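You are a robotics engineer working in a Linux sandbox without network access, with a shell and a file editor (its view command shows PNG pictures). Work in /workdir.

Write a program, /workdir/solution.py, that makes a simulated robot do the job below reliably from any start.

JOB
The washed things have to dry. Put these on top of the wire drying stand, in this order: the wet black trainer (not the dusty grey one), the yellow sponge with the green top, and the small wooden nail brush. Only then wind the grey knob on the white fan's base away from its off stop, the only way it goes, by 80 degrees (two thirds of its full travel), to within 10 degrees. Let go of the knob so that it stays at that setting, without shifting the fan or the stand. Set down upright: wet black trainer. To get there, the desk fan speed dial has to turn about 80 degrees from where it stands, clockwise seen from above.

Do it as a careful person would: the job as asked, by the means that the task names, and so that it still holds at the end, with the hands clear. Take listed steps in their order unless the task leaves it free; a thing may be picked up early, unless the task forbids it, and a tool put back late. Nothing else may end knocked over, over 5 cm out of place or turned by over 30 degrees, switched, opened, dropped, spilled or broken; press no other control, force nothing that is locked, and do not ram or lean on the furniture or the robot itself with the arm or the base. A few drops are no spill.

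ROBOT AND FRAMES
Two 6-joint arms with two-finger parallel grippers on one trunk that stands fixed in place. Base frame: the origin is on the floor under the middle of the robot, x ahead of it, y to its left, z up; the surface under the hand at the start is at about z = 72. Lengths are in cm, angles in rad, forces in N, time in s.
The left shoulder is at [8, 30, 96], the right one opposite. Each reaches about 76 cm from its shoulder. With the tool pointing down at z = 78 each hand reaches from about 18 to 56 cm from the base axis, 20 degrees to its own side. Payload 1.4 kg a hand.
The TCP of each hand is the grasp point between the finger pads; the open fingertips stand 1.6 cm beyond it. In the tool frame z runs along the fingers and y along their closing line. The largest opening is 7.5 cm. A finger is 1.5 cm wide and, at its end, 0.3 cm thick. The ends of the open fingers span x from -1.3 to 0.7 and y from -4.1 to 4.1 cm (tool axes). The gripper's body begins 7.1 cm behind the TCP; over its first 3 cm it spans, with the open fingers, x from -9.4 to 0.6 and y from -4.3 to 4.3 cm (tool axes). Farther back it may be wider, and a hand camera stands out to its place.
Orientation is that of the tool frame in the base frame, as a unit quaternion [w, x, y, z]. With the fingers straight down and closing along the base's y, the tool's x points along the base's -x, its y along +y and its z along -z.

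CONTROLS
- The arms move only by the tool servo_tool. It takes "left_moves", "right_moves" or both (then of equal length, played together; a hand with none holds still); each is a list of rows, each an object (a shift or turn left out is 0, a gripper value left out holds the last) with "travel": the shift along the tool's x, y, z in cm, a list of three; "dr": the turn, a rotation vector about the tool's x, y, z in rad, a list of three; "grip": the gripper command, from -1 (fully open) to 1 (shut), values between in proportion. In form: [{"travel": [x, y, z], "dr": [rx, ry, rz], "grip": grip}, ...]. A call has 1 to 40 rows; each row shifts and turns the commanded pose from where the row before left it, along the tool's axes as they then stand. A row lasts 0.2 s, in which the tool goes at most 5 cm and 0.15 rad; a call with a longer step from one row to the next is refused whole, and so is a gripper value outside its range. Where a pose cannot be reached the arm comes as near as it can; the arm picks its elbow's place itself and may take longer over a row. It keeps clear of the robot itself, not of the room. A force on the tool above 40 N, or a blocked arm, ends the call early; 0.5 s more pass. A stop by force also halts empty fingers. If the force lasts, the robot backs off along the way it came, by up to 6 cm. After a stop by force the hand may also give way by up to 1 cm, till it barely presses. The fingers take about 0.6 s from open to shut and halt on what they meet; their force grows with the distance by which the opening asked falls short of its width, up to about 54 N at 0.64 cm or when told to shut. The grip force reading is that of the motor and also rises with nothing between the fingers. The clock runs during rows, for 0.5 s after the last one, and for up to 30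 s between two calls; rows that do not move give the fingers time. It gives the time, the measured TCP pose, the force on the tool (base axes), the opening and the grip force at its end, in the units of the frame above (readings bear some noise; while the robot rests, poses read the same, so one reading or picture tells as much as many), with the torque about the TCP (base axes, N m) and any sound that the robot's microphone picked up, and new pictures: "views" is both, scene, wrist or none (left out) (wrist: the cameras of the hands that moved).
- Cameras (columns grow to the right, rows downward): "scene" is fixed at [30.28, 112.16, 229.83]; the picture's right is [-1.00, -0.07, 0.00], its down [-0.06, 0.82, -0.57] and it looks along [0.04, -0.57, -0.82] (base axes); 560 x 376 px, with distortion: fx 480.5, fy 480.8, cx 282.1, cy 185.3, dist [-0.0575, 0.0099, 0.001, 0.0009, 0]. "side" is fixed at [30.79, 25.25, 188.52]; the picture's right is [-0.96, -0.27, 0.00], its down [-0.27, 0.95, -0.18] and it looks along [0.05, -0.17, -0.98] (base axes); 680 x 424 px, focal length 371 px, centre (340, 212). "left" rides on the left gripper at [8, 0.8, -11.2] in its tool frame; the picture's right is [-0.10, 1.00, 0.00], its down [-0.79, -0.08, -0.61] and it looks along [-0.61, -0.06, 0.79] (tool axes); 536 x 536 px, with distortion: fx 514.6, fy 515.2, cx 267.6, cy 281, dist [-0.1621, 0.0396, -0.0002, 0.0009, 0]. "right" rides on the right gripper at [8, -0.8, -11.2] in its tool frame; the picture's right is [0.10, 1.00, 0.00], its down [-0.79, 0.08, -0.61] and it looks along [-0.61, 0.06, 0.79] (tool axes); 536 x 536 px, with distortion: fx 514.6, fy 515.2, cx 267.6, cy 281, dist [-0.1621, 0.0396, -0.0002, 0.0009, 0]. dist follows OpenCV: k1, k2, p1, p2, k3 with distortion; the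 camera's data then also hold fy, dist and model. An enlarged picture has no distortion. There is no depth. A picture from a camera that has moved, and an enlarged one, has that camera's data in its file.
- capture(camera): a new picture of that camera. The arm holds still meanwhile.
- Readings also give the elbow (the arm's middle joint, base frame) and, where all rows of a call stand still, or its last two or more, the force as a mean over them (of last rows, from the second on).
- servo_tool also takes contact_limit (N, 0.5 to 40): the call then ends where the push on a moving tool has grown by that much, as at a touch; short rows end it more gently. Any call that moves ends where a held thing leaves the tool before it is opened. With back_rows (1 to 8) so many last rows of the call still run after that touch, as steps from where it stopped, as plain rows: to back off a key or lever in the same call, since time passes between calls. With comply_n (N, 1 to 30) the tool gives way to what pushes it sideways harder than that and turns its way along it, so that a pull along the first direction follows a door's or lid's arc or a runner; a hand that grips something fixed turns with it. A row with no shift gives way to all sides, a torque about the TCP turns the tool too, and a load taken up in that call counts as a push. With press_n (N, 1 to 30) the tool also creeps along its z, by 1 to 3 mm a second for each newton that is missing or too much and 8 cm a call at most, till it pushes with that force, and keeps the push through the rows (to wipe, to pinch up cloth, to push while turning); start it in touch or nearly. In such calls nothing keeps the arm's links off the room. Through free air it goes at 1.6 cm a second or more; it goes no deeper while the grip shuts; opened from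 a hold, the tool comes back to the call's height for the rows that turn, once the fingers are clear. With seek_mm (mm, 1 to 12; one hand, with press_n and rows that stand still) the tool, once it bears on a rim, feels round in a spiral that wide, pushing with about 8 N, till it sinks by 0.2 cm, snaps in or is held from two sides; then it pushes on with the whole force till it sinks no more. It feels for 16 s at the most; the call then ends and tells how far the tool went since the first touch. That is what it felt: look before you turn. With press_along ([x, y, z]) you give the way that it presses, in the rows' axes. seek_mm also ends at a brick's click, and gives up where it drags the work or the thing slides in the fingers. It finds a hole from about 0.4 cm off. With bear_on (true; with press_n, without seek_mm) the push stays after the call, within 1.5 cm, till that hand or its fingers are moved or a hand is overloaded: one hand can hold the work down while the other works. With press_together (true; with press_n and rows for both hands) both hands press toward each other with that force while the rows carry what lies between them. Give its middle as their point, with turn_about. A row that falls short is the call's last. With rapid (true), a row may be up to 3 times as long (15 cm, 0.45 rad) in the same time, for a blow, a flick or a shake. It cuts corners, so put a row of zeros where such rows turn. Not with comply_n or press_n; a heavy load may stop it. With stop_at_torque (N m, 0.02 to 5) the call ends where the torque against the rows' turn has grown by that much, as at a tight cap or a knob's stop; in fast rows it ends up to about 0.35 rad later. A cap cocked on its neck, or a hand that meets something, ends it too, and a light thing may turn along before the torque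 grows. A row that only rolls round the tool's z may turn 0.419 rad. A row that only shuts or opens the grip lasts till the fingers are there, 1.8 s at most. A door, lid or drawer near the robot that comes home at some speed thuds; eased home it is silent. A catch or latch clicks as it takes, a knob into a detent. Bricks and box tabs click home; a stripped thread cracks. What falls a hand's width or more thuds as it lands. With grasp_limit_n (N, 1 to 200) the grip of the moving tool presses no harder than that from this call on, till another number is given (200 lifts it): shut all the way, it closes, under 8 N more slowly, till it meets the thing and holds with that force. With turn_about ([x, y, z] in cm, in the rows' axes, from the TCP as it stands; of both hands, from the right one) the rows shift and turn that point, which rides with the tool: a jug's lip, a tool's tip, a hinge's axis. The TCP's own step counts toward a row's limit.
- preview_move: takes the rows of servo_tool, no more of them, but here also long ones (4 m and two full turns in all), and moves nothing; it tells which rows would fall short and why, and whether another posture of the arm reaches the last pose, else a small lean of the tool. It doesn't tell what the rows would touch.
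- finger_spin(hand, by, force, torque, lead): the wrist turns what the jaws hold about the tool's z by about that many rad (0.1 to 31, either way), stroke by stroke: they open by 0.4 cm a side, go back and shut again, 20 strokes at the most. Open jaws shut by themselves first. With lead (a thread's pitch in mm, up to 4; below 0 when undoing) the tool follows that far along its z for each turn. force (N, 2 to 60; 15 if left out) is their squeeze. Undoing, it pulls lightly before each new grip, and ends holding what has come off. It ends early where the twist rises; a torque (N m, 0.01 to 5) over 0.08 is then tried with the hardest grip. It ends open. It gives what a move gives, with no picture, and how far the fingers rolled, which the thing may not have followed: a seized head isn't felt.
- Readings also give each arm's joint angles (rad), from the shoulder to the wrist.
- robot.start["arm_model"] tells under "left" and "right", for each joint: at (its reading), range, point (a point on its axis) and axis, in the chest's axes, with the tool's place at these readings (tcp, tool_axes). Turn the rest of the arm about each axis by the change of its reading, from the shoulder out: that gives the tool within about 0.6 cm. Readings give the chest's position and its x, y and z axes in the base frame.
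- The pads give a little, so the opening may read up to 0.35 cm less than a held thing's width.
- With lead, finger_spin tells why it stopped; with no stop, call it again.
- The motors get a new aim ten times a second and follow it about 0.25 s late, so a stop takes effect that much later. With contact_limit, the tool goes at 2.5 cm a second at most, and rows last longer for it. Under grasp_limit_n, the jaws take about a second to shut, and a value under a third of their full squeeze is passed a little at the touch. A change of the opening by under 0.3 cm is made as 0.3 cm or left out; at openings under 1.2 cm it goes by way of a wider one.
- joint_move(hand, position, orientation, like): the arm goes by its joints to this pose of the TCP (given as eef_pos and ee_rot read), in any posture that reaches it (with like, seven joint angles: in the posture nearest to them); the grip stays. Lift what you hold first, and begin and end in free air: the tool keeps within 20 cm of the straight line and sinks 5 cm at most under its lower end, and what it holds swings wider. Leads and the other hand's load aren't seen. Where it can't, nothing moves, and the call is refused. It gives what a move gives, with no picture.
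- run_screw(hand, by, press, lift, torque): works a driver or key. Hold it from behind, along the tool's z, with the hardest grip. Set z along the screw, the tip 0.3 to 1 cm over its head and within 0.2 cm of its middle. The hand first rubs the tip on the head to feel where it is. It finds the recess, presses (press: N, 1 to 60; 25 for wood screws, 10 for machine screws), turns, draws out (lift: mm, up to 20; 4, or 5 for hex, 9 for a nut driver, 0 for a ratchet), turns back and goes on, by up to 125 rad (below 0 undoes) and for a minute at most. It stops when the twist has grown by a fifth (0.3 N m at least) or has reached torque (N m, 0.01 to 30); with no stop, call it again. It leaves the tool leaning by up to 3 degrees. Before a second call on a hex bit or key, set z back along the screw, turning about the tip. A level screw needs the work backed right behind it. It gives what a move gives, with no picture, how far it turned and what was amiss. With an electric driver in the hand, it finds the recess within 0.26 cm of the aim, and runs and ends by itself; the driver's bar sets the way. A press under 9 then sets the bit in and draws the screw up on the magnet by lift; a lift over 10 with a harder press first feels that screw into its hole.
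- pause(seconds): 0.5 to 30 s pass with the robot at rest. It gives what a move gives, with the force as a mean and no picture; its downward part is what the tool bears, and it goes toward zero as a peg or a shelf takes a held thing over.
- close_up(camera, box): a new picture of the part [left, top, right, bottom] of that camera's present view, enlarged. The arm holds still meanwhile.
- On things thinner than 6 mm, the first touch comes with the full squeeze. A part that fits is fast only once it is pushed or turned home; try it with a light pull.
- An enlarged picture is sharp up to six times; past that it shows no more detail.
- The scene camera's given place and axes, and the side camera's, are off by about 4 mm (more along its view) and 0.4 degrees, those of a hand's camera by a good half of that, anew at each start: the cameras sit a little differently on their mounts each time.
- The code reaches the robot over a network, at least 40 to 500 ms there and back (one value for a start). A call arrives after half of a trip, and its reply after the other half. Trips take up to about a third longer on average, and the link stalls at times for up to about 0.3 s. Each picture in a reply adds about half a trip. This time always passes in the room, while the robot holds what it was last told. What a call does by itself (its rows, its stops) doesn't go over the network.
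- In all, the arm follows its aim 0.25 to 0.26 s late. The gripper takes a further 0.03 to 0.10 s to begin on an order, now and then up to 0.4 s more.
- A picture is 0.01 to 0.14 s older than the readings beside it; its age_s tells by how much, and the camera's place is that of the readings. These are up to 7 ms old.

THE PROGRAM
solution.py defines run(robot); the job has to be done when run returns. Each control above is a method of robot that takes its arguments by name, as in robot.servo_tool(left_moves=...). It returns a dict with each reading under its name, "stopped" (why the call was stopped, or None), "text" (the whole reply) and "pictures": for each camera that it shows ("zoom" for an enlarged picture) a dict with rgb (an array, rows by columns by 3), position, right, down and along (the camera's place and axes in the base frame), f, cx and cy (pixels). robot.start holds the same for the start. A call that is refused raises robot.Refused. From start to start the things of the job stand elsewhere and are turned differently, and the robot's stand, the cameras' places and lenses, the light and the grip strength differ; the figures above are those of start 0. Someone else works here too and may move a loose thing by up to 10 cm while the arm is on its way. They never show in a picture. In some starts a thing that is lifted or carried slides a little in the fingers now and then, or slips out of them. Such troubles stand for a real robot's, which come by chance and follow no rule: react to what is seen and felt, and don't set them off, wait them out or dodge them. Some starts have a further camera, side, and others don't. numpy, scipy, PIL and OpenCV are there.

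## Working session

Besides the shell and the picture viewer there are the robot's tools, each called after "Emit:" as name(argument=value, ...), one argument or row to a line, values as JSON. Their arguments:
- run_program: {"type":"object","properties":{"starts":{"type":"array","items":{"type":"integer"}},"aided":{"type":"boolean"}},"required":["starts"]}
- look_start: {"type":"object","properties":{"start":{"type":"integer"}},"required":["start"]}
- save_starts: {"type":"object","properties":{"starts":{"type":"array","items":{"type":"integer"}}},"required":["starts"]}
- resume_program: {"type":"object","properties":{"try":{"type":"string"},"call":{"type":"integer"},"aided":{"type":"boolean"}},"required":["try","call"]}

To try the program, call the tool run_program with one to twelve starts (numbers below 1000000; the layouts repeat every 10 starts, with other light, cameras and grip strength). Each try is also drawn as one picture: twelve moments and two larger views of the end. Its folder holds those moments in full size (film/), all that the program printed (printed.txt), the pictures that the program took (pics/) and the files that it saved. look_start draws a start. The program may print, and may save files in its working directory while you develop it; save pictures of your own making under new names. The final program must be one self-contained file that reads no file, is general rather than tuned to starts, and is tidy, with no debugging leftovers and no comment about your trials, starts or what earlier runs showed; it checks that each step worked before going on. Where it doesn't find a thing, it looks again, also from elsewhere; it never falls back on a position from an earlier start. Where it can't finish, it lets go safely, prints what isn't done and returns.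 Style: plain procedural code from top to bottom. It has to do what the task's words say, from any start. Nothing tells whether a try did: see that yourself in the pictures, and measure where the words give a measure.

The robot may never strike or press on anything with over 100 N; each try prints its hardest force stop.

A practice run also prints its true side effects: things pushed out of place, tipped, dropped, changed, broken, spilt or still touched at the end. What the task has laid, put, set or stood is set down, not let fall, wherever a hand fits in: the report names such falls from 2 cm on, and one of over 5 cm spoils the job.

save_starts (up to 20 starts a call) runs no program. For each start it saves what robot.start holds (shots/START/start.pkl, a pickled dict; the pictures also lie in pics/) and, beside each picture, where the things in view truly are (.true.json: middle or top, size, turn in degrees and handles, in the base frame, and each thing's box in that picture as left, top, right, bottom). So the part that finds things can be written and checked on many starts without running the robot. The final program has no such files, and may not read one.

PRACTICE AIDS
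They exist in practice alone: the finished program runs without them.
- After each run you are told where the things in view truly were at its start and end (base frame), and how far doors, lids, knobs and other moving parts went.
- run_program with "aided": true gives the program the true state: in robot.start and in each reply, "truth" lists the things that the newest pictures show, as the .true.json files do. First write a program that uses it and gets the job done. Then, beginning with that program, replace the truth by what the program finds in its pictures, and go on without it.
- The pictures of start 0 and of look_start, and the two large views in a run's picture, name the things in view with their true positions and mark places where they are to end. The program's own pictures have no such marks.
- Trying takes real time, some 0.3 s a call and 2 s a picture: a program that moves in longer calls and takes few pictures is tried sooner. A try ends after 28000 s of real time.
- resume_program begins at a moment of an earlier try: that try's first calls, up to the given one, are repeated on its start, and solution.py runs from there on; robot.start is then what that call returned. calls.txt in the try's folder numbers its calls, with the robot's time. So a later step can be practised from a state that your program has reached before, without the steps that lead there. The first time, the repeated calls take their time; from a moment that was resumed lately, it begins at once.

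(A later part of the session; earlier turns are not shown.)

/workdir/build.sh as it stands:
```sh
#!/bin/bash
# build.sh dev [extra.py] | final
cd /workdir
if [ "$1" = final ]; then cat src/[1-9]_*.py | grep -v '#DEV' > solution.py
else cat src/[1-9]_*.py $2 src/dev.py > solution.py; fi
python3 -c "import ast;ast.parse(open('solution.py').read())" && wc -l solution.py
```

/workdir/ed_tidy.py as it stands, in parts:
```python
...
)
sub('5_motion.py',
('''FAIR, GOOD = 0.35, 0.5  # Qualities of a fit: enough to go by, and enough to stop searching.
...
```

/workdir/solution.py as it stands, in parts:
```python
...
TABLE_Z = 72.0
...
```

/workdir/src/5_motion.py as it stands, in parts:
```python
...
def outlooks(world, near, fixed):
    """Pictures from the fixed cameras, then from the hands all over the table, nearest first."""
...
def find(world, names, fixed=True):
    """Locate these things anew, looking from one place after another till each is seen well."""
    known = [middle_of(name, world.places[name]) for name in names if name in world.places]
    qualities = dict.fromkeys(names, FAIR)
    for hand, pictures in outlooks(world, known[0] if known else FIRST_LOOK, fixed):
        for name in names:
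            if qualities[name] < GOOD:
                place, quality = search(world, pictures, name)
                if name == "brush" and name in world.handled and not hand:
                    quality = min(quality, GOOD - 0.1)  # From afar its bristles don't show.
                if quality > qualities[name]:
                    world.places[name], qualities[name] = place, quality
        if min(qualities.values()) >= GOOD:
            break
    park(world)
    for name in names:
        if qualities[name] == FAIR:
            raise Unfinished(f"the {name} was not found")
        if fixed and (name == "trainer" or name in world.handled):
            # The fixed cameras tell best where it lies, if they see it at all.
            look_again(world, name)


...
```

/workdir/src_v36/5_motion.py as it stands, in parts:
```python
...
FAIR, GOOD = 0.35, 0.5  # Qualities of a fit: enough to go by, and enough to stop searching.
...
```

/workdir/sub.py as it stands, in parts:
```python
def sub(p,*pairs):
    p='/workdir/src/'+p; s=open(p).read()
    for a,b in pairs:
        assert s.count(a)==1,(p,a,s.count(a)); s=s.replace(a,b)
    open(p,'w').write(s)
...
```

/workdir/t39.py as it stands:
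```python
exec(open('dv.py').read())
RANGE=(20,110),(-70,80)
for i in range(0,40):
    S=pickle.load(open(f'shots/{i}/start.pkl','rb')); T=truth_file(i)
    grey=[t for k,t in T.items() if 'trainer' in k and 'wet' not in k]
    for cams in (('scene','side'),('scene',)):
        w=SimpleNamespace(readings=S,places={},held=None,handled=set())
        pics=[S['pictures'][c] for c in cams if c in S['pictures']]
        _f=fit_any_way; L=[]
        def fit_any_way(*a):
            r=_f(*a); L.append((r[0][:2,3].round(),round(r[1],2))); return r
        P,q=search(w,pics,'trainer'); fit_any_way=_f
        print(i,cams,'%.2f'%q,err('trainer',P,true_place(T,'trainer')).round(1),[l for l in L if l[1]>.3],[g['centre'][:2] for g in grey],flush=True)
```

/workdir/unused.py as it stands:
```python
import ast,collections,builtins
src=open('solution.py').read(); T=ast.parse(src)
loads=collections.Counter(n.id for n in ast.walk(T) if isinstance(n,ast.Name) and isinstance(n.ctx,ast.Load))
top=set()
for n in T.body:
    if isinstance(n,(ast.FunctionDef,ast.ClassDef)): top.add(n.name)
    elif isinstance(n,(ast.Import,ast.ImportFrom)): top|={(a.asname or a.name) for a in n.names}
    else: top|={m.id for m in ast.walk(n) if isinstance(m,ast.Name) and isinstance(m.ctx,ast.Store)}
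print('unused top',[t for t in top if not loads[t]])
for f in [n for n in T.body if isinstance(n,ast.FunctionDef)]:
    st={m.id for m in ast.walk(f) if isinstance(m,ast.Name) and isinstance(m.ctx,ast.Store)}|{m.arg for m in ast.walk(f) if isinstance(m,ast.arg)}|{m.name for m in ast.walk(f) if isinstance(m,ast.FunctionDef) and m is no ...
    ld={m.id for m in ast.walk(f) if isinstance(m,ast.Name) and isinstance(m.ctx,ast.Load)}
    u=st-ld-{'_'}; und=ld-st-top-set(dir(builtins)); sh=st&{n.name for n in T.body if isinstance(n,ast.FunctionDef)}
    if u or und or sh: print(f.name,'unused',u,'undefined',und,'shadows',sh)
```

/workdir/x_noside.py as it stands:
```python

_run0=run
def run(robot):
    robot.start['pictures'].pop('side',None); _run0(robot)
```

```bash
cd /workdir && sed -i "s/print(i,cams.*/print(i,len(cams),'%.2f'%q,err('trainer',P,true_place(T,'trainer'))[[0,1,3]].round().astype(int),end=' | ',flush=True)/" t39.py; export OMP_NUM_THREADS=1 OPENBLAS_NUM_THREADS=1; timeout 570 python3 t39.py; grep -n "^for _\|_, part\|for _" solution.py | head -20
```

```text
0 2 0.76 [1 0 1] | 0 1 0.74 [1 0 0] | 1 2 0.70 [0 0 0] | 1 1 0.67 [ 0  0 -1] | 2 2 0.60 [-1  0 -4] | 2 1 0.64 [-2  0  2] | 3 2 0.63 [ -2   0 179] | 3 1 0.80 [ -2   0 175] | 4 2 0.74 [-1  0  2] | 4 1 0.76 [-1  0  2] | 5 2 0.74 [ 0  0 -1] | 5 1 0.78 [-1  0 -1] | 6 2 0.79 [ 0 -1 -1] | 6 1 0.79 [ 0 -1 -4] | 7 2 0.69 [0 0 2] | 7 1 0.73 [-2  0  3] | 8 2 0.74 [ 0 -1  3] | 8 1 0.48 [-2 -1 13] | 9 2 0.62 [0 1 0] | 9 1 0.48 [-1  1  0] | 10 2 0.66 [ 0  0 -2] | 10 1 0.63 [-1  0  4] | 11 2 0.55 [-2  1  7] | 11 1 0.50 [-2  1  7] | 12 2 0.69 [0 0 2] | 12 1 0.64 [0 0 2] | 13 2 0.73 [-1  1 -2] | 13 1 0.76 [-1  0  0] | 14 2 0.65 [ 0 -1  2] | 14 1 0.71 [-1 -1  2] | 15 2 0.75 [0 0 0] | 15 1 0.71 [-1  0  1] | 16 2 0.72 [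 0 -1  0] | 16 1 0.82 [ 0 -2 -3] | 17 2 0.67 [0 0 0] | 17 1 0.63 [-2  0  2] | 18 2 0.68 [-1  0 -3] | 18 1 0.57 [ -2   0 -10] | 19 2 0.73 [0 0 0] | 19 1 0.63 [-1  0 -2] | 20 2 0.68 [ 1 -1  1] | 20 1 0.67 [ 0 -1  1] | 21 2 0.61 [ 0  0 -1] | 21 1 0.46 [-1  0  4] | 22 2 0.70 [-1  1 -2] | 22 1 0.72 [-1  2  1] | 23 2 0.66 [-1  0  1] | 23 1 0.73 [-2  0 -1] | 24 2 0.57 [-1  0 -2] | 24 1 0.62 [-1 -1  1] | 25 2 0.75 [1 0 0] | 25 1 0.71 [-1  1  0] | 26 2 0.78 [ 0  0 -2] | 26 1 0.80 [ 0  0 -2] | 27 2 0.74 [ 1 -1 -3] | 27 1 0.74 [ 1 -1 -3] | 28 2 0.55 [-1  0 -2] | 28 1 0.49 [ -3   2 -20] | 29 2 0.57 [0 1 1] | 29 1 0.44 [-1  0 -3] | 30 2 0.65 [ 0 -1  0] | 30 1 0.54 [0 0 4] | 31 2 0.63 [-1  1  2] | 31 1 0.54 [-2  2  7] | 32 2 0.65 [ 0  0 -2] | 32 1 0.65 [-1 -1  0] | 33 2 0.71 [-1  0 -2] | 33 1 0.76 [0 0 0] | 34 2 0.73 [0 1 0] | 34 1 0.68 [ 0  1 -1] | 35 2 0.71 [1 1 4] | 35 1 0.66 [1 1 6] | 36 2 0.76 [0 0 0] | 36 1 0.71 [0 0 0] | 37 2 0.66 [ 0  0 -1] | 37 1 0.68 [-1  0  3] | 38 2 0.51 [-1  0 -5] | 38 1 0.53 [ 1  0 -3] | 39 2 0.55 [-1  0  3] | 39 1 0.46 [-2 -1  0] | 198:MODELS["profile"] = [("dark", part) for _, part in MODELS["knob"][:2]]
204:CORNERS = {name: np.vstack([part for _, part in model]) for name, model in MODELS.items()}
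370:            for _, part in MODELS[name]:
514:        found = sorted((settle(*start, share, trials) for _, *start in found[:keep]),
547:    for _ in range(count):
639:        return [apply(place, part) for _, part in MODELS[name]]
984:    for _ in range(2):
1013:    for _ in range(6):
1147:    for _ in range(3):
1211:    for _ in range(5):
1284:    for _ in range(4):
1313:    for _ in range(12):
1361:    for _ in range(4):
```

```bash
cd /workdir && rm -rf src_v37 && cp -r src src_v37 && ./build.sh dev x_noside.py && cat sm.sh
```

```text
1555 solution.py
for d in runs/$1*; do echo -n "${d#runs/}: "; awk '/fit foot/{exit} 1' $d/log.txt | grep -E "== plan|STOP|grip 1.00|thud|search|NONE|Error" | awk '/== plan/{printf "%s%s ", substr($3,1,2), ($4=="None"?"-NONE":"")} /search/{printf "s%s%s ", substr($2,1,1), substr($5,2)} /grip 1.00/{printf "(%s) ", $13} /left the/{printf "LEFT "} /STOP/{printf "STOP "} /thud/{printf "THUD "} /path NONE/{printf "NOPATH "} /Error/{printf "ERROR "}'; grep READ $d/log.txt | awk '{printf "|%s/%s", $2,$4}'; echo; done
```

Emit:
run_program(
  starts=[160,161,162,163,164,165,166,167,168,169],
  aided=true,
)

```text
start 160: the program ran to its end; ended at 289 s after 139 calls; force stops 0; side effects: none; picture: runs/060_start160/film.png
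truly, at the start (base frame, cm): wet trainer middle [39.6, 39.9, 77.5], turned -78.0 degrees; wire drying stand top [57.4, 5.8, 84.8], turned -154.0 degrees; sponge middle [38.1, -32.7, 73.6]; nail brush middle [31.5, 12.0, 73.7], turned 63.0 degrees; desk fan speed dial middle [61.3, -28.2, 76.7], turned to 0.0 degrees (shut 0.0, open 120.0); desk fan vanes middle [63.5, -30.0, 98.5], turned to -0.6 degrees (shut 0.0, open 180.0); desk fan middle [66.7, -32.6, 91.9], turned -129.0 degrees; wire drying stand middle [57.4, 5.8, 78.4], turned -154.0 degrees
truly, at the end (base frame, cm): wet trainer middle [61.2, 8.2, 90.3], turned -36.0 degrees; wire drying stand top [57.4, 5.8, 84.8], turned -153.0 degrees; sponge middle [54.4, -3.2, 86.4]; nail brush middle [46.8, 4.1, 86.5], turned 90.0 degrees; desk fan speed dial middle [61.3, -28.1, 76.7], turned to 78.7 degrees (shut 0.0, open 120.0); desk fan vanes middle [63.5, -29.9, 98.5], turned to 85736.2 degrees (shut 0.0, open 180.0)
truly, parts that move: desk fan speed dial turns from 0 (shut) to 120 (open) degrees: 0 at the start, 0 to 78.7 on the way, 78.7 at the end; desk fan vanes turns from 0 (shut) to 180 (open) degrees: -0.6 at the start, -0.6 to 85736.2 on the way, 85736.2 at the end
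Done: trainer, sponge and brush are on the stand, and the knob is set.

start 161: the program ran to its end; ended at 300 s after 133 calls; force stops 0; side effects: none; picture: runs/060_start161/film.png
truly, at the start (base frame, cm): wet trainer middle [33.0, 32.4, 77.5], turned -66.0 degrees; wire drying stand top [58.2, 3.7, 84.8], turned -93.0 degrees; sponge middle [34.2, -17.0, 73.6]; nail brush middle [38.3, 10.6, 73.7], turned 118.0 degrees; desk fan speed dial middle [61.3, -28.2, 76.7], turned to 0.0 degrees (shut 0.0, open 120.0); desk fan vanes middle [63.5, -30.0, 98.5], turned to -0.6 degrees (shut 0.0, open 180.0); desk fan middle [66.7, -32.6, 91.9], turned -129.0 degrees; wire drying stand middle [58.2, 3.7, 78.4], turned -93.0 degrees
truly, at the end (base frame, cm): wet trainer middle [56.3, 12.7, 90.3], turned -30.0 degrees; wire drying stand top [58.2, 3.7, 84.8], turned -93.0 degrees; sponge middle [61.7, -5.1, 86.4]; nail brush middle [48.3, -4.1, 86.5], turned 72.0 degrees; desk fan speed dial middle [61.3, -28.1, 76.7], turned to 79.0 degrees (shut 0.0, open 120.0); desk fan vanes middle [63.5, -30.0, 98.5], turned to 98406.6 degrees (shut 0.0, open 180.0)
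truly, parts that move: desk fan speed dial turns from 0 (shut) to 120 (open) degrees: 0 at the start, 0 to 79 on the way, 79 at the end; desk fan vanes turns from 0 (shut) to 180 (open) degrees: -0.6 at the start, -0.6 to 98406.6 on the way, 98406.6 at the end
Done: trainer, sponge and brush are on the stand, and the knob is set.

start 162: the program ran to its end; ended at 390 s after 162 calls; force stops 0; side effects: none; picture: runs/060_start162/film.png
truly, at the start (base frame, cm): wet trainer middle [42.0, 41.7, 77.5], turned -95.0 degrees; wire drying stand top [60.4, 4.9, 84.8], turned -96.0 degrees; sponge middle [46.3, -22.0, 73.6]; nail brush middle [35.2, 1.8, 73.7], turned 12.0 degrees; desk fan speed dial middle [66.3, -28.2, 76.7], turned to 0.0 degrees (shut 0.0, open 120.0); desk fan vanes middle [68.5, -30.0, 98.5], turned to -0.6 degrees (shut 0.0, open 180.0); desk fan middle [71.7, -32.6, 91.9], turned -129.0 degrees; wire drying stand middle [60.4, 4.9, 78.4], turned -96.0 degrees
truly, at the end (base frame, cm): wet trainer middle [60.2, 11.1, 90.3], turned -42.0 degrees; wire drying stand top [60.4, 4.9, 84.8], turned -96.0 degrees; sponge middle [64.6, -5.0, 86.4]; nail brush middle [51.1, -1.9, 86.5], turned 61.0 degrees; desk fan speed dial middle [66.3, -28.2, 76.7], turned to 79.0 degrees (shut 0.0, open 120.0)
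truly, parts that move: desk fan speed dial turns from 0 (shut) to 120 (open) degrees: 0 at the start, 0 to 79 on the way, 79 at the end; desk fan vanes turns from 0 (shut) to 180 (open) degrees: -0.6 at the start, -0.6 to 80359.2 on the way, 80359.2 at the end
Done: trainer, sponge and brush are on the stand, and the knob is set.

start 163: the program ran to its end; ended at 401 s after 179 calls; force stops 0; side effects: none; picture: runs/060_start163/film.png
truly, at the start (base frame, cm): wet trainer middle [49.3, 30.1, 77.5], turned 180.0 degrees; wire drying stand top [58.8, 0.8, 84.8], turned -180.0 degrees; sponge middle [33.5, -22.6, 73.6]; nail brush middle [28.6, 0.5, 73.7], turned 42.0 degrees; desk fan speed dial middle [61.3, -28.2, 76.7], turned to 0.0 degrees (shut 0.0, open 120.0); desk fan vanes middle [63.5, -30.0, 98.5], turned to -0.6 degrees (shut 0.0, open 180.0); desk fan middle [66.7, -32.6, 91.9], turned -129.0 degrees; wire drying stand middle [58.8, 0.8, 78.4], turned -180.0 degrees
truly, at the end (base frame, cm): wet trainer middle [52.1, 8.9, 90.3], turned 148.0 degrees; wire drying stand top [58.8, 0.8, 84.8], turned -180.0 degrees; sponge middle [68.4, -3.5, 86.4]; nail brush middle [51.1, -5.3, 86.5], turned 70.0 degrees; desk fan speed dial middle [61.3, -28.1, 76.7], turned to 79.2 degrees (shut 0.0, open 120.0); desk fan vanes middle [63.5, -29.9, 98.5], turned to 95453.8 degrees (shut 0.0, open 180.0)
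truly, parts that move: desk fan speed dial turns from 0 (shut) to 120 (open) degrees: 0 at the start, 0 to 79.2 on the way, 79.2 at the end; desk fan vanes turns from 0 (shut) to 180 (open) degrees: -0.6 at the start, -0.6 to 95453.8 on the way, 95453.8 at the end
Done: trainer, sponge and brush are on the stand, and the knob is set.

start 164: the program ran to its end; ended at 362 s after 145 calls; force stops 0; side effects: none; picture: runs/060_start164/film.png
truly, at the start (base frame, cm): wet trainer middle [32.7, 36.1, 77.5], turned 26.0 degrees; wire drying stand top [53.4, -0.4, 84.8], turned 166.0 degrees; sponge middle [29.0, -14.1, 73.6]; nail brush middle [27.9, 9.2, 73.7], turned -127.0 degrees; desk fan speed dial middle [56.3, -33.2, 76.7], turned to 0.0 degrees (shut 0.0, open 120.0); desk fan vanes middle [58.5, -35.0, 98.5], turned to -0.6 degrees (shut 0.0, open 180.0); desk fan middle [61.7, -37.6, 91.9], turned -129.0 degrees; wire drying stand middle [53.4, -0.4, 78.4], turned 166.0 degrees; desk fan cord middle [76.3, -47.8, 73.2]
truly, at the end (base frame, cm): wet trainer middle [56.7, 7.2, 90.3], turned -8.0 degrees; wire drying stand top [53.4, -0.4, 84.8], turned 166.0 degrees; sponge middle [57.9, -6.4, 86.4]; nail brush middle [44.0, -6.0, 86.5], turned -22.0 degrees; desk fan speed dial middle [56.3, -33.1, 76.7], turned to 79.3 degrees (shut 0.0, open 120.0); desk fan vanes middle [58.5, -34.9, 98.5], turned to 99037.5 degrees (shut 0.0, open 180.0); desk fan middle [61.7, -37.6, 91.9], turned -129.0 degrees
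truly, parts that move: desk fan speed dial turns from 0 (shut) to 120 (open) degrees: 0 at the start, 0 to 79.3 on the way, 79.3 at the end; desk fan vanes turns from 0 (shut) to 180 (open) degrees: -0.6 at the start, -0.6 to 99037.5 on the way, 99037.5 at the end
Done: trainer, sponge and brush are on the stand, and the knob is set.

start 165: the program ran to its end; ended at 365 s after 158 calls; force stops 0; side effects: none; picture: runs/060_start165/film.png
truly, at the start (base frame, cm): wet trainer middle [51.5, 33.1, 77.5], turned -178.0 degrees; wire drying stand top [53.1, 4.3, 84.8], turned -80.0 degrees; sponge middle [38.5, -26.2, 73.6]; nail brush middle [29.2, 6.0, 73.7], turned 65.0 degrees; desk fan speed dial middle [61.3, -28.2, 76.7], turned to 0.0 degrees (shut 0.0, open 120.0); desk fan vanes middle [63.5, -30.0, 98.5], turned to -0.6 degrees (shut 0.0, open 180.0); desk fan middle [66.7, -32.6, 91.9], turned -129.0 degrees; wire drying stand middle [53.1, 4.3, 78.4], turned -80.0 degrees
truly, at the end (base frame, cm): wet trainer middle [50.6, 8.5, 90.3], turned 170.0 degrees; wire drying stand top [53.1, 4.3, 84.8], turned -80.0 degrees; sponge middle [46.2, -3.8, 86.4]; nail brush middle [55.5, -6.0, 86.5], turned 25.0 degrees; desk fan speed dial middle [61.3, -28.2, 76.7], turned to 83.4 degrees (shut 0.0, open 120.0); desk fan vanes middle [63.5, -30.0, 98.5], turned to 226167.2 degrees (shut 0.0, open 180.0)
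truly, parts that move: desk fan speed dial turns from 0 (shut) to 120 (open) degrees: 0 at the start, 0 to 83.4 on the way, 83.4 at the end; desk fan vanes turns from 0 (shut) to 180 (open) degrees: -0.6 at the start, -0.6 to 226167 on the way, 226167 at the end
Done: trainer, sponge and brush are on the stand, and the knob is set.

start 166: the program ran to its end; ended at 346 s after 136 calls; force stops 0; side effects: none; picture: runs/060_start166/film.png
truly, at the start (base frame, cm): wet trainer middle [53.0, 39.5, 77.5], turned 133.0 degrees; wire drying stand top [49.1, 2.7, 84.8], turned 91.0 degrees; sponge middle [29.5, -24.0, 73.6]; nail brush middle [29.2, 13.4, 73.7], turned -105.0 degrees; desk fan speed dial middle [61.3, -28.2, 76.7], turned to 0.0 degrees (shut 0.0, open 120.0); desk fan vanes middle [63.5, -30.0, 98.5], turned to -0.6 degrees (shut 0.0, open 180.0); desk fan middle [66.7, -32.6, 91.9], turned -129.0 degrees; wire drying stand middle [49.1, 2.7, 78.4], turned 91.0 degrees
truly, at the end (base frame, cm): wet trainer middle [51.3, 10.8, 90.3], turned -152.0 degrees; wire drying stand top [49.1, 2.7, 84.8], turned 91.0 degrees; sponge middle [55.6, -2.0, 86.4]; nail brush middle [41.4, -2.7, 86.5], turned -73.0 degrees; desk fan speed dial middle [61.3, -28.2, 76.7], turned to 79.0 degrees (shut 0.0, open 120.0); desk fan vanes middle [63.5, -30.0, 98.5], turned to 106204.3 degrees (shut 0.0, open 180.0); wire drying stand middle [49.1, 2.7, 78.4], turned 91.0 degrees
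truly, parts that move: desk fan speed dial turns from 0 (shut) to 120 (open) degrees: 0 at the start, 0 to 79 on the way, 79 at the end; desk fan vanes turns from 0 (shut) to 180 (open) degrees: -0.6 at the start, -0.6 to 106204 on the way, 106204 at the end
Done: trainer, sponge and brush are on the stand, and the knob is set.

start 167: the program ran to its end; ended at 387 s after 167 calls; force stops 0; side effects: none; picture: runs/060_start167/film.png
truly, at the start (base frame, cm): wet trainer middle [43.2, 36.4, 77.5], turned 170.0 degrees; wire drying stand top [58.0, 5.5, 84.8], turned 83.0 degrees; sponge middle [44.2, -23.5, 73.6]; nail brush middle [36.4, 16.0, 73.7], turned 152.0 degrees; desk fan speed dial middle [66.3, -28.2, 76.7], turned to 0.0 degrees (shut 0.0, open 120.0); desk fan vanes middle [68.5, -30.0, 98.5], turned to -0.6 degrees (shut 0.0, open 180.0); wire drying stand middle [58.0, 5.5, 78.4], turned 83.0 degrees; desk fan middle [71.7, -32.6, 91.9], turned -129.0 degrees
truly, at the end (base frame, cm): wet trainer middle [47.7, 9.1, 90.3], turned 85.0 degrees; wire drying stand top [58.0, 5.5, 84.8], turned 83.0 degrees; sponge middle [60.9, -1.6, 86.4]; nail brush middle [62.6, 15.0, 86.5], turned 145.0 degrees; desk fan speed dial middle [66.3, -28.1, 76.7], turned to 77.3 degrees (shut 0.0, open 120.0)
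truly, parts that move: desk fan speed dial turns from 0 (shut) to 120 (open) degrees: 0 at the start, 0 to 77.3 on the way, 77.3 at the end; desk fan vanes turns from 0 (shut) to 180 (open) degrees: -0.6 at the start, -0.6 to 69451.8 on the way, 69451.8 at the end
Done: trainer, sponge and brush are on the stand, and the knob is set.

start 168: the program ran to its end; ended at 318 s after 136 calls; force stops 0; side effects: none; picture: runs/060_start168/film.png
truly, at the start (base frame, cm): wet trainer middle [36.9, 36.9, 77.5], turned 47.0 degrees; wire drying stand top [49.9, 3.6, 84.8], turned 176.0 degrees; sponge middle [30.0, -29.0, 73.6]; nail brush middle [24.9, 5.3, 73.7], turned 91.0 degrees; desk fan speed dial middle [56.3, -28.2, 76.7], turned to 0.0 degrees (shut 0.0, open 120.0); wire drying stand middle [49.9, 3.6, 78.4], turned 176.0 degrees; desk fan vanes middle [58.5, -30.0, 98.5], turned to -0.6 degrees (shut 0.0, open 180.0); desk fan middle [61.7, -32.6, 91.9], turned -129.0 degrees
truly, at the end (base frame, cm): wet trainer middle [50.9, 11.9, 90.3], turned -6.0 degrees; wire drying stand top [50.0, 3.6, 84.8], turned 176.0 degrees; sponge middle [42.8, -0.6, 86.4]; nail brush middle [56.3, -2.4, 86.5], turned 40.0 degrees; desk fan speed dial middle [56.3, -28.2, 76.7], turned to 77.9 degrees (shut 0.0, open 120.0); desk fan vanes middle [58.5, -30.0, 98.5], turned to 96589.5 degrees (shut 0.0, open 180.0); desk fan middle [61.7, -32.6, 91.9], turned -129.0 degrees
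truly, parts that move: desk fan speed dial turns from 0 (shut) to 120 (open) degrees: 0 at the start, 0 to 77.9 on the way, 77.9 at the end; desk fan vanes turns from 0 (shut) to 180 (open) degrees: -0.6 at the start, -0.6 to 96589.5 on the way, 96589.5 at the end
Done: trainer, sponge and brush are on the stand, and the knob is set.

start 169: the program ran to its end; ended at 329 s after 142 calls; force stops 0; side effects: none; picture: runs/060_start169/film.png
truly, at the start (base frame, cm): wet trainer middle [46.7, 40.6, 77.5], turned -136.0 degrees; wire drying stand top [51.6, 4.8, 84.8], turned 89.0 degrees; sponge middle [28.9, -14.9, 73.6]; nail brush middle [29.2, 14.9, 73.7], turned 52.0 degrees; desk fan speed dial middle [61.3, -28.2, 76.7], turned to 0.0 degrees (shut 0.0, open 120.0); desk fan vanes middle [63.5, -30.0, 98.5], turned to -0.6 degrees (shut 0.0, open 180.0); desk fan middle [66.7, -32.6, 91.9], turned -129.0 degrees; wire drying stand middle [51.6, 4.8, 78.4], turned 89.0 degrees
truly, at the end (base frame, cm): wet trainer middle [52.1, 11.7, 90.3], turned 153.0 degrees; wire drying stand top [51.6, 4.8, 84.8], turned 89.0 degrees; sponge middle [54.2, -2.8, 86.4]; nail brush middle [44.1, -0.1, 86.5], turned 97.0 degrees; desk fan speed dial middle [61.3, -28.2, 76.7], turned to 78.5 degrees (shut 0.0, open 120.0); desk fan vanes middle [63.5, -30.0, 98.5], turned to 108576.3 degrees (shut 0.0, open 180.0)
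truly, parts that move: desk fan speed dial turns from 0 (shut) to 120 (open) degrees: 0 at the start, 0 to 78.5 on the way, 78.5 at the end; desk fan vanes turns from 0 (shut) to 180 (open) degrees: -0.6 at the start, -0.6 to 108576 on the way, 108576 at the end
Done: trainer, sponge and brush are on the stand, and the knob is set.
```

```bash
cd /workdir && ./build.sh final && python3 unused.py && grep -n -i "truth\|open(\|log(\|pickle\|#DEV\|import" solution.py; awk 'length>100' solution.py | wc -l; grep -n -B3 -A2 "^# -----" solution.py | head -80; grep -n "#" solution.py | grep -v "# -----"; md5sum solution.py
```

```text
1473 solution.py
unused top ['_', 'run']
8:from itertools import product
9:from types import SimpleNamespace
11:import cv2
12:import numpy as np
13:from scipy.optimize import minimize
14:from scipy.spatial import ConvexHull
15:from scipy.spatial.transform import Rotation
383:    logs = np.log(blur(rgb, 0.8) + 6)
399:    sharp = np.log(rgb[..., 1] + 6)
402:    mesh = np.log(cv2.morphologyEx(mesh, cv2.MORPH_OPEN, disc(1.1 * view.scale)) + 0.02)
408:    shade = np.log(rgb.max(-1) + 6)
0
29-    """The job cannot be carried on."""
30-
31-
32:# ---------------------------------------------------------------- geometry
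33-
34-def unit(angle):
--
124-    return best.x @ ways, -best.fun
125-
126-
127:# ---------------------------------------------------------------- models
128-# A model is a list of convex parts, each with a colour. Its origin is the middle of its foot.
129-
--
269-    return np.stack(links, 1), np.minimum(upper + fore - span, 15 * leeway)
270-
271-
272:# ---------------------------------------------------------------- seeing
273-
274-COLOURS = ["table", "white", "charcoal", "black", "yellow", "green", "bristle", "wood", "wires",
--
603-    return best, quality
604-
605-
606:# ---------------------------------------------------------------- planning
607-
608-# Heights over a grip: where the hand arrives, turns straight down and is lined up.
--
941-        knob_station(fan, *KNOB_NEAR), knob_station(fan, *KNOB_FAR)]
942-
943-
944:# ---------------------------------------------------------------- moving and looking
945-
946-# The scene camera looks from the left, so most is hidden from it on the right.
--
1132-    return False
1133-
1134-
1135:# ---------------------------------------------------------------- the three things
1136-
1137-SQUEEZE = {"trainer": 200, "sponge": 6, "brush": 10}
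--
1334-    raise Unfinished(f"the {name} could not be taken, or did not stay on the stand")
1335-
1336-
1337:# ---------------------------------------------------------------- the knob
1338-
1339-def knob_place(fan, angle):
--
1444-    raise Unfinished(f"the knob stands {abs(goal - angle):.0f} degrees off its setting")
1445-
1446-
1447:# ---------------------------------------------------------------- the job
1448-
1449-def run(robot):
128:# A model is a list of convex parts, each with a colour. Its origin is the middle of its foot.
149:    # From heel to toe: x, the sole's two edges, the upper's height and its two edges.
169:    # From tip to root: the span along x, the thickness and z.
176:KNOB = np.array([-6.0, 0, 0])  # The fan faces along its own -x; the knob is at the front.
208:# The arms keep out of this zone around the trunk by themselves.
286:FAIR, GOOD = 0.35, 0.5  # Qualities of a fit: enough to go by, and enough to stop searching.
288:RANGE = (20, 76), (-48, 62)  # The spans of x and y in which the hands can work.
397:    wood = np.maximum(wood, above(rgb[..., 1], 243, 6).clip(-1, 0.7))  # It may be overexposed.
398:    wood = np.minimum(wood, 0.25 + hull_of(view.valid & (table > 0.5)))  # The room has wood, too.
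497:        # Shifts go along the thing's own axes or, if all three are free, along those of the view.
597:        # Its foot is round, so its heading only shows clearly once the foot has been found.
600:        # Of two trainers, take the wet black one and not the dusty grey one.
608:# Heights over a grip: where the hand arrives, turns straight down and is lined up.
610:# How far a thing may slide down in the fingers.
612:# Hand poses before the knob: distance back from it, height over the table, lean in degrees.
618:# In tool axes: a hand's camera, and the direction in which the fingers hide least from it.
631:        # Fingertips may go a little way under its top, between the legs and over their rails.
796:    # Margins to the stand's edge: the least and an ample one for the rim, the least for the middle.
816:            # Leave room over what still lies on the table, in case that is moved toward the stand.
946:# The scene camera looks from the left, so most is hidden from it on the right.
1079:                    quality = min(quality, GOOD - 0.1)  # From afar its bristles don't show.
1089:            # The fixed cameras tell best where it lies, if they see it at all.
1100:        # From so close only one end shows, and it hardly tells how far off it is.
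1104:        steps, least = (0.2, 0.8, 0, 0, 0, 0.05), least - 0.2  # The bristles hide most of the wood.
1138:ALONG_TOP = (0.4, 0.7, 0, 0, 0, 0.05)  # Steps of a fit from close by that keeps a thing's height.
1212:        # Coming down the same way each time, the joints lag the same, so the correction holds.
1229:        world.handled.add(name)  # A finger may have tipped it.
1257:                # It has slid down to the fingertips: put it back and take it anew.
1273:            set_fingers(world, held.hand, 0, grasp_limit_n=4)  # It has to swivel in the fingers.
1322:            # Seen from the fixed cameras, the trainer may hide the small things.
1411:    sweep = (goal - angle) / strokes + np.sign(goal - angle)  # The soft joints lose a little of it.
5ff3e98998a629cfab8336b3bae8ca93  solution.py
```

```bash
cd /workdir && for d in runs/060*; do echo -n "${d#runs/}: "; awk '/== plan/{exit} /search/{printf "%s%s:%s ", $2,$3,$5}' $d/log.txt; echo; done; ./sm.sh 060
```

```text
060_start160: fan#0:0.92 stand#0:0.90 trainer#0:0.70 sponge#0:0.86 brush#0:0.64 
060_start161: fan#0:0.86 stand#0:0.86 trainer#0:0.68 sponge#0:0.80 brush#0:0.90 
060_start162: fan#0:0.85 stand#0:0.87 trainer#0:0.62 sponge#0:0.84 brush#0:0.52 
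060_start163: fan#0:0.86 stand#0:0.87 trainer#0:0.77 sponge#0:0.76 brush#0:0.49 brush#1:0.72 
060_start164: fan#0:0.90 stand#0:0.82 trainer#0:0.65 sponge#0:0.61 brush#0:0.64 
060_start165: fan#0:0.92 stand#0:0.89 trainer#0:0.81 sponge#0:0.84 brush#0:0.60 
060_start166: fan#0:0.79 stand#0:0.69 trainer#0:0.74 sponge#0:0.61 brush#0:0.00 brush#1:0.85 
060_start167: fan#0:0.88 stand#0:0.66 trainer#0:0.73 sponge#0:0.76 brush#0:0.00 brush#1:0.00 brush#2:0.00 brush#3:0.00 brush#4:0.00 brush#5:0.00 brush#6:0.97 
060_start168: fan#0:0.93 stand#0:0.92 trainer#0:0.75 sponge#0:0.82 brush#0:0.52 
060_start169: fan#0:0.80 stand#0:0.77 trainer#0:0.63 sponge#0:0.00 brush#0:0.52 sponge#1:0.75 
060_start160: sf.92 ss.90 st.70 ss.86 sb.64 tr (1.03) (0.87) sp (5.24) (0.04) br (3.61) |-0.1/0.0|77.4/78.7
060_start161: sf.86 ss.86 st.68 ss.80 sb.90 tr (0.86) (0.86) sp (5.26) (0.0) br (3.74) |-0.1/0.0|77.7/79.0
060_start162: sf.85 ss.87 st.62 ss.84 sb.52 tr (1.48) (0.8) sp (5.12) (0.0) br (3.56) |-0.6/0.0|37.6/38.4|78.6/79.0
060_start163: sf.86 ss.87 st.77 ss.76 sb.49 sb.72 tr st.78 tr st.78 tr (0.75) (0.72) sp (5.32) (2.79) (0.0) br sb.53 br (3.58) |-0.3/0.0|76.4/79.2
060_start164: sf.90 ss.82 st.65 ss.61 sb.64 tr st.72 tr (0.64) (0.63) sp (5.19) (0.0) br (3.58) |0.4/0.0|77.9/79.3
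060_start165: sf.92 ss.89 st.81 ss.84 sb.60 tr (0.6) (0.6) sp (5.33) (0.0) br (3.59) |1.2/0.0|77.0/78.9|80.6/83.4
060_start166: sf.79 ss.69 st.74 ss.61 sb.00 sb.85 tr (0.93) (0.9) sp (5.36) (0.0) br (3.56) |0.8/0.0|77.6/79.0
060_start167: sf.88 ss.66 st.73 ss.76 sb.00 sb.00 sb.00 sb.00 sb.00 sb.00 sb.97 tr st.73 tr (0.66) (0.66) sp (5.1) (0.0) br (3.59) |-1.5/0.0|76.6/77.3
060_start168: sf.93 ss.92 st.75 ss.82 sb.52 tr (0.58) (0.56) sp (5.58) (0.0) br (3.62) |-1.2/0.0|77.5/77.9
060_start169: sf.80 ss.77 st.63 ss.00 sb.52 ss.75 tr (0.64) (0.64) sp (5.27) (0.0) br (3.56) |-2.3/0.0|76.0/78.5
```

```bash
cd /workdir && python3 - <<'EOF'
from sub import *
sub('5_motion.py',('''# The scene camera looks from the left, so most is hidden from it on the right.
FIRST_LOOK = np.array([35, -15, TABLE_Z])


''',''),
('''    qualities = dict.fromkeys(names, FAIR)
    for hand, pictures in outlooks(world, known[0] if known else FIRST_LOOK, fixed):
''','''    straight_ahead = np.array([35, 0, TABLE_Z])
    qualities = dict.fromkeys(names, FAIR)
    for hand, pictures in outlooks(world, known[0] if known else straight_ahead, fixed):
'''))
EOF
./build.sh final && python3 unused.py && awk 'length>100' solution.py | wc -l; sed -n 940,955p solution.py; rm -rf src_v37; cp -r src src_v37; md5sum solution.py
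```

```text
1470 solution.py
unused top ['_', 'run']
0
    return [knob_station(fan, *KNOB_GRIP, swing) for swing in (-12, 12)] + [
        knob_station(fan, *KNOB_NEAR), knob_station(fan, *KNOB_FAR)]


# ---------------------------------------------------------------- moving and looking

def call(world, control, **arguments):
    reply = getattr(world.robot, control)(**arguments)
    if "time_s" in reply:
        world.readings = reply
    return reply


def station(world, hand):
    w, x, y, z = world.readings[hand + "_ee_rot"]
    axes = Rotation.from_quat([x, y, z, w]).as_matrix()
c74b37cf61e07e983ca83e3b7178d6f5  solution.py
```

Emit:
run_program(
  starts=[1000,1001,1002,1003,1004,1005,1006,1007,1008,1009],
  aided=false,
)

```text
start 1000: the program ran to its end; ended at 726 s after 339 calls; force stops 0; side effects: none; picture: runs/061_start1000/film.png
truly, at the start (base frame, cm): wet trainer middle [39.6, 39.9, 77.5], turned -78.0 degrees; wire drying stand top [57.4, 5.8, 84.8], turned -154.0 degrees; sponge middle [38.1, -32.7, 73.6]; nail brush middle [31.5, 12.0, 73.7], turned 63.0 degrees; desk fan speed dial middle [61.3, -28.2, 76.7], turned to 0.0 degrees (shut 0.0, open 120.0); desk fan vanes middle [63.5, -30.0, 98.5], turned to -0.6 degrees (shut 0.0, open 180.0); desk fan middle [66.7, -32.6, 91.9], turned -129.0 degrees; wire drying stand middle [57.4, 5.8, 78.4], turned -154.0 degrees
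truly, at the end (base frame, cm): wet trainer middle [60.0, 8.8, 90.3], turned -34.0 degrees; wire drying stand top [57.4, 5.8, 84.8], turned -153.0 degrees; sponge middle [54.5, -3.1, 86.4]; nail brush middle [47.3, 4.6, 86.5], turned 148.0 degrees; desk fan speed dial middle [61.3, -28.2, 76.7], turned to 79.1 degrees (shut 0.0, open 120.0); desk fan vanes middle [63.5, -30.0, 98.5], turned to 96917.6 degrees (shut 0.0, open 180.0)
truly, parts that move: desk fan speed dial turns from 0 (shut) to 120 (open) degrees: 0 at the start, 0 to 79.1 on the way, 79.1 at the end; desk fan vanes turns from 0 (shut) to 180 (open) degrees: -0.6 at the start, -0.6 to 96917.6 on the way, 96917.6 at the end
Done: trainer, sponge and brush are on the stand, and the knob is set.

start 1001: the program ran to its end; ended at 322 s after 144 calls; force stops 0; side effects: none; picture: runs/061_start1001/film.png
truly, at the start (base frame, cm): wet trainer middle [33.0, 32.4, 77.5], turned -66.0 degrees; wire drying stand top [58.2, 3.7, 84.8], turned -93.0 degrees; sponge middle [34.2, -17.0, 73.6]; nail brush middle [38.3, 10.6, 73.7], turned 118.0 degrees; desk fan speed dial middle [61.3, -28.2, 76.7], turned to 0.0 degrees (shut 0.0, open 120.0); desk fan vanes middle [63.5, -30.0, 98.5], turned to -0.6 degrees (shut 0.0, open 180.0); desk fan middle [66.7, -32.6, 91.9], turned -129.0 degrees; wire drying stand middle [58.2, 3.7, 78.4], turned -93.0 degrees
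truly, at the end (base frame, cm): wet trainer middle [59.3, 10.3, 90.3], turned -51.0 degrees; wire drying stand top [58.2, 3.7, 84.8], turned -93.0 degrees; sponge middle [53.7, -4.6, 86.4]; nail brush middle [52.2, 6.2, 86.5], turned 147.0 degrees; desk fan speed dial middle [61.3, -28.1, 76.7], turned to 78.7 degrees (shut 0.0, open 120.0); desk fan vanes middle [63.5, -30.0, 98.5], turned to 90002.1 degrees (shut 0.0, open 180.0)
truly, parts that move: desk fan speed dial turns from 0 (shut) to 120 (open) degrees: 0 at the start, 0 to 78.7 on the way, 78.7 at the end; desk fan vanes turns from 0 (shut) to 180 (open) degrees: -0.6 at the start, -0.6 to 90002.1 on the way, 90002.1 at the end
Done: trainer, sponge and brush are on the stand, and the knob is set.

start 1002: the program ran to its end; ended at 321 s after 151 calls; force stops 0; side effects: none; picture: runs/061_start1002/film.png
truly, at the start (base frame, cm): wet trainer middle [42.0, 41.7, 77.5], turned -95.0 degrees; wire drying stand top [60.4, 4.9, 84.8], turned -96.0 degrees; sponge middle [46.3, -22.0, 73.6]; nail brush middle [35.2, 1.8, 73.7], turned 12.0 degrees; desk fan speed dial middle [66.3, -28.2, 76.7], turned to 0.0 degrees (shut 0.0, open 120.0); desk fan vanes middle [68.5, -30.0, 98.5], turned to -0.6 degrees (shut 0.0, open 180.0); desk fan middle [71.7, -32.6, 91.9], turned -129.0 degrees; wire drying stand middle [60.4, 4.9, 78.4], turned -96.0 degrees
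truly, at the end (base frame, cm): wet trainer middle [60.8, 14.1, 90.3], turned -22.0 degrees; wire drying stand top [60.4, 4.9, 84.8], turned -96.0 degrees; sponge middle [57.0, -3.9, 86.4]; nail brush middle [54.5, 5.1, 86.5], turned -31.0 degrees; desk fan speed dial middle [66.3, -28.1, 76.7], turned to 78.4 degrees (shut 0.0, open 120.0)
truly, parts that move: desk fan speed dial turns from 0 (shut) to 120 (open) degrees: 0 at the start, 0 to 78.4 on the way, 78.4 at the end; desk fan vanes turns from 0 (shut) to 180 (open) degrees: -0.6 at the start, -0.6 to 66421.4 on the way, 66421.4 at the end
Done: trainer, sponge and brush are on the stand, and the knob is set.

start 1003: the program ran to its end; ended at 351 s after 159 calls; force stops 0; side effects: none; picture: runs/061_start1003/film.png
truly, at the start (base frame, cm): wet trainer middle [49.3, 30.1, 77.5], turned 180.0 degrees; wire drying stand top [58.8, 0.8, 84.8], turned -180.0 degrees; sponge middle [33.5, -22.6, 73.6]; nail brush middle [28.6, 0.5, 73.7], turned 42.0 degrees; desk fan speed dial middle [61.3, -28.2, 76.7], turned to 0.0 degrees (shut 0.0, open 120.0); desk fan vanes middle [63.5, -30.0, 98.5], turned to -0.6 degrees (shut 0.0, open 180.0); desk fan middle [66.7, -32.6, 91.9], turned -129.0 degrees; wire drying stand middle [58.8, 0.8, 78.4], turned -180.0 degrees
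truly, at the end (base frame, cm): wet trainer middle [52.9, 8.0, 90.3], turned 149.0 degrees; wire drying stand top [58.8, 0.8, 84.8], turned -180.0 degrees; sponge middle [49.9, -3.2, 86.4]; nail brush middle [62.5, -6.7, 86.5], turned 39.0 degrees; desk fan speed dial middle [61.3, -28.2, 76.7], turned to 79.0 degrees (shut 0.0, open 120.0); desk fan vanes middle [63.5, -30.0, 98.5], turned to 99769.4 degrees (shut 0.0, open 180.0)
truly, parts that move: desk fan speed dial turns from 0 (shut) to 120 (open) degrees: 0 at the start, 0 to 79 on the way, 79 at the end; desk fan vanes turns from 0 (shut) to 180 (open) degrees: -0.6 at the start, -0.6 to 99769.4 on the way, 99769.4 at the end
Done: trainer, sponge and brush are on the stand, and the knob is set.

start 1004: the program ran to its end; ended at 370 s after 157 calls; force stops 0; side effects: none; picture: runs/061_start1004/film.png
truly, at the start (base frame, cm): wet trainer middle [32.7, 36.1, 77.5], turned 26.0 degrees; wire drying stand top [53.4, -0.4, 84.8], turned 166.0 degrees; sponge middle [29.0, -14.1, 73.6]; nail brush middle [27.9, 9.2, 73.7], turned -127.0 degrees; desk fan speed dial middle [56.3, -33.2, 76.7], turned to 0.0 degrees (shut 0.0, open 120.0); desk fan vanes middle [58.5, -35.0, 98.5], turned to -0.6 degrees (shut 0.0, open 180.0); desk fan middle [61.7, -37.6, 91.9], turned -129.0 degrees; wire drying stand middle [53.4, -0.4, 78.4], turned 166.0 degrees; desk fan cord middle [76.3, -47.8, 73.2]
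truly, at the end (base frame, cm): wet trainer middle [56.7, 6.9, 90.3], turned -8.0 degrees; wire drying stand top [53.4, -0.4, 84.8], turned 166.0 degrees; sponge middle [57.2, -9.0, 86.4]; nail brush middle [43.6, -4.8, 86.5], turned -44.0 degrees; desk fan speed dial middle [56.3, -33.1, 76.7], turned to 77.9 degrees (shut 0.0, open 120.0); desk fan vanes middle [58.5, -34.9, 98.5], turned to 95529.5 degrees (shut 0.0, open 180.0); desk fan middle [61.7, -37.6, 91.9], turned -129.0 degrees
truly, parts that move: desk fan speed dial turns from 0 (shut) to 120 (open) degrees: 0 at the start, 0 to 77.9 on the way, 77.9 at the end; desk fan vanes turns from 0 (shut) to 180 (open) degrees: -0.6 at the start, -0.6 to 95529.5 on the way, 95529.5 at the end
Done: trainer, sponge and brush are on the stand, and the knob is set.

start 1005: the program ran to its end; ended at 359 s after 149 calls; force stops 0; side effects: none; picture: runs/061_start1005/film.png
truly, at the start (base frame, cm): wet trainer middle [51.5, 33.1, 77.5], turned -178.0 degrees; wire drying stand top [53.1, 4.3, 84.8], turned -80.0 degrees; sponge middle [38.5, -26.2, 73.6]; nail brush middle [29.2, 6.0, 73.7], turned 65.0 degrees; desk fan speed dial middle [61.3, -28.2, 76.7], turned to 0.0 degrees (shut 0.0, open 120.0); desk fan vanes middle [63.5, -30.0, 98.5], turned to -0.6 degrees (shut 0.0, open 180.0); desk fan middle [66.7, -32.6, 91.9], turned -129.0 degrees; wire drying stand middle [53.1, 4.3, 78.4], turned -80.0 degrees
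truly, at the end (base frame, cm): wet trainer middle [51.2, 13.2, 90.3], turned 180.0 degrees; wire drying stand top [53.1, 4.3, 84.8], turned -80.0 degrees; sponge middle [57.3, -2.7, 86.4]; nail brush middle [45.8, 0.5, 86.5], turned 46.0 degrees; desk fan speed dial middle [61.3, -28.2, 76.7], turned to 79.0 degrees (shut 0.0, open 120.0); desk fan vanes middle [63.5, -30.0, 98.5], turned to 96640.0 degrees (shut 0.0, open 180.0)
truly, parts that move: desk fan speed dial turns from 0 (shut) to 120 (open) degrees: 0 at the start, 0 to 79 on the way, 79 at the end; desk fan vanes turns from 0 (shut) to 180 (open) degrees: -0.6 at the start, -0.6 to 96640 on the way, 96640 at the end
Done: trainer, sponge and brush are on the stand, and the knob is set.

start 1006: the program ran to its end; ended at 369 s after 148 calls; force stops 0; side effects: none; picture: runs/061_start1006/film.png
truly, at the start (base frame, cm): wet trainer middle [53.0, 39.5, 77.5], turned 133.0 degrees; wire drying stand top [49.1, 2.7, 84.8], turned 91.0 degrees; sponge middle [29.5, -24.0, 73.6]; nail brush middle [29.2, 13.4, 73.7], turned -105.0 degrees; desk fan speed dial middle [61.3, -28.2, 76.7], turned to 0.0 degrees (shut 0.0, open 120.0); desk fan vanes middle [63.5, -30.0, 98.5], turned to -0.6 degrees (shut 0.0, open 180.0); desk fan middle [66.7, -32.6, 91.9], turned -129.0 degrees; wire drying stand middle [49.1, 2.7, 78.4], turned 91.0 degrees
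truly, at the end (base frame, cm): wet trainer middle [50.1, 10.3, 90.3], turned -160.0 degrees; wire drying stand top [49.1, 2.7, 84.8], turned 91.0 degrees; sponge middle [53.9, -2.4, 86.4]; nail brush middle [41.0, -1.7, 86.5], turned -77.0 degrees; desk fan speed dial middle [61.3, -28.1, 76.7], turned to 77.9 degrees (shut 0.0, open 120.0); desk fan vanes middle [63.5, -30.0, 98.5], turned to 96110.0 degrees (shut 0.0, open 180.0)
truly, parts that move: desk fan speed dial turns from 0 (shut) to 120 (open) degrees: 0 at the start, 0 to 77.9 on the way, 77.9 at the end; desk fan vanes turns from 0 (shut) to 180 (open) degrees: -0.6 at the start, -0.6 to 96110 on the way, 96110 at the end
Done: trainer, sponge and brush are on the stand, and the knob is set.

start 1007: the program ran to its end; ended at 418 s after 157 calls; force stops 0; side effects: none; picture: runs/061_start1007/film.png
truly, at the start (base frame, cm): wet trainer middle [43.2, 36.4, 77.5], turned 170.0 degrees; wire drying stand top [58.0, 5.5, 84.8], turned 83.0 degrees; sponge middle [44.2, -23.5, 73.6]; nail brush middle [36.4, 16.0, 73.7], turned 152.0 degrees; desk fan speed dial middle [66.3, -28.2, 76.7], turned to 0.0 degrees (shut 0.0, open 120.0); desk fan vanes middle [68.5, -30.0, 98.5], turned to -0.6 degrees (shut 0.0, open 180.0); wire drying stand middle [58.0, 5.5, 78.4], turned 83.0 degrees; desk fan middle [71.7, -32.6, 91.9], turned -129.0 degrees
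truly, at the end (base frame, cm): wet trainer middle [54.2, 13.3, 90.3], turned 138.0 degrees; wire drying stand top [58.0, 5.5, 84.8], turned 83.0 degrees; sponge middle [51.8, -0.2, 86.4]; nail brush middle [62.6, -6.0, 86.5], turned -164.0 degrees; desk fan speed dial middle [66.3, -28.1, 76.7], turned to 77.7 degrees (shut 0.0, open 120.0)
truly, parts that move: desk fan speed dial turns from 0 (shut) to 120 (open) degrees: 0 at the start, 0 to 77.7 on the way, 77.7 at the end; desk fan vanes turns from 0 (shut) to 180 (open) degrees: -0.6 at the start, -0.6 to 79324.1 on the way, 79324.1 at the end
Done: trainer, sponge and brush are on the stand, and the knob is set.

start 1008: the program ran to its end; ended at 325 s after 148 calls; force stops 0; side effects: none; picture: runs/061_start1008/film.png
truly, at the start (base frame, cm): wet trainer middle [36.9, 36.9, 77.5], turned 47.0 degrees; wire drying stand top [49.9, 3.6, 84.8], turned 176.0 degrees; sponge middle [30.0, -29.0, 73.6]; nail brush middle [24.9, 5.3, 73.7], turned 91.0 degrees; desk fan speed dial middle [56.3, -28.2, 76.7], turned to 0.0 degrees (shut 0.0, open 120.0); wire drying stand middle [49.9, 3.6, 78.4], turned 176.0 degrees; desk fan vanes middle [58.5, -30.0, 98.5], turned to -0.6 degrees (shut 0.0, open 180.0); desk fan middle [61.7, -32.6, 91.9], turned -129.0 degrees
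truly, at the end (base frame, cm): wet trainer middle [51.7, 9.4, 90.3], turned -19.0 degrees; wire drying stand top [49.9, 3.6, 84.8], turned 177.0 degrees; sponge middle [42.3, -0.9, 86.4]; nail brush middle [52.5, -3.6, 86.5], turned 9.0 degrees; desk fan speed dial middle [56.3, -28.2, 76.7], turned to 79.5 degrees (shut 0.0, open 120.0); desk fan vanes middle [58.5, -30.0, 98.5], turned to 103655.7 degrees (shut 0.0, open 180.0); desk fan middle [61.7, -32.6, 91.9], turned -129.0 degrees
truly, parts that move: desk fan speed dial turns from 0 (shut) to 120 (open) degrees: 0 at the start, 0 to 79.5 on the way, 79.5 at the end; desk fan vanes turns from 0 (shut) to 180 (open) degrees: -0.6 at the start, -0.6 to 103656 on the way, 103656 at the end
Done: trainer, sponge and brush are on the stand, and the knob is set.

start 1009: the program ran to its end; ended at 363 s after 148 calls; force stops 0; side effects: none; picture: runs/061_start1009/film.png
truly, at the start (base frame, cm): wet trainer middle [46.7, 40.6, 77.5], turned -136.0 degrees; wire drying stand top [51.6, 4.8, 84.8], turned 89.0 degrees; sponge middle [28.9, -14.9, 73.6]; nail brush middle [29.2, 14.9, 73.7], turned 52.0 degrees; desk fan speed dial middle [61.3, -28.2, 76.7], turned to 0.0 degrees (shut 0.0, open 120.0); desk fan vanes middle [63.5, -30.0, 98.5], turned to -0.6 degrees (shut 0.0, open 180.0); desk fan middle [66.7, -32.6, 91.9], turned -129.0 degrees; wire drying stand middle [51.6, 4.8, 78.4], turned 89.0 degrees
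truly, at the end (base frame, cm): wet trainer middle [52.9, 11.2, 90.3], turned -157.0 degrees; wire drying stand top [51.6, 4.8, 84.8], turned 89.0 degrees; sponge middle [56.9, -2.8, 86.4]; nail brush middle [44.3, -3.9, 86.5], turned 99.0 degrees; desk fan speed dial middle [61.3, -28.2, 76.7], turned to 79.0 degrees (shut 0.0, open 120.0); desk fan vanes middle [63.5, -30.0, 98.5], turned to 95428.6 degrees (shut 0.0, open 180.0)
truly, parts that move: desk fan speed dial turns from 0 (shut) to 120 (open) degrees: 0 at the start, 0 to 79 on the way, 79 at the end; desk fan vanes turns from 0 (shut) to 180 (open) degrees: -0.6 at the start, -0.6 to 95428.6 on the way, 95428.6 at the end
Done: trainer, sponge and brush are on the stand, and the knob is set.
```

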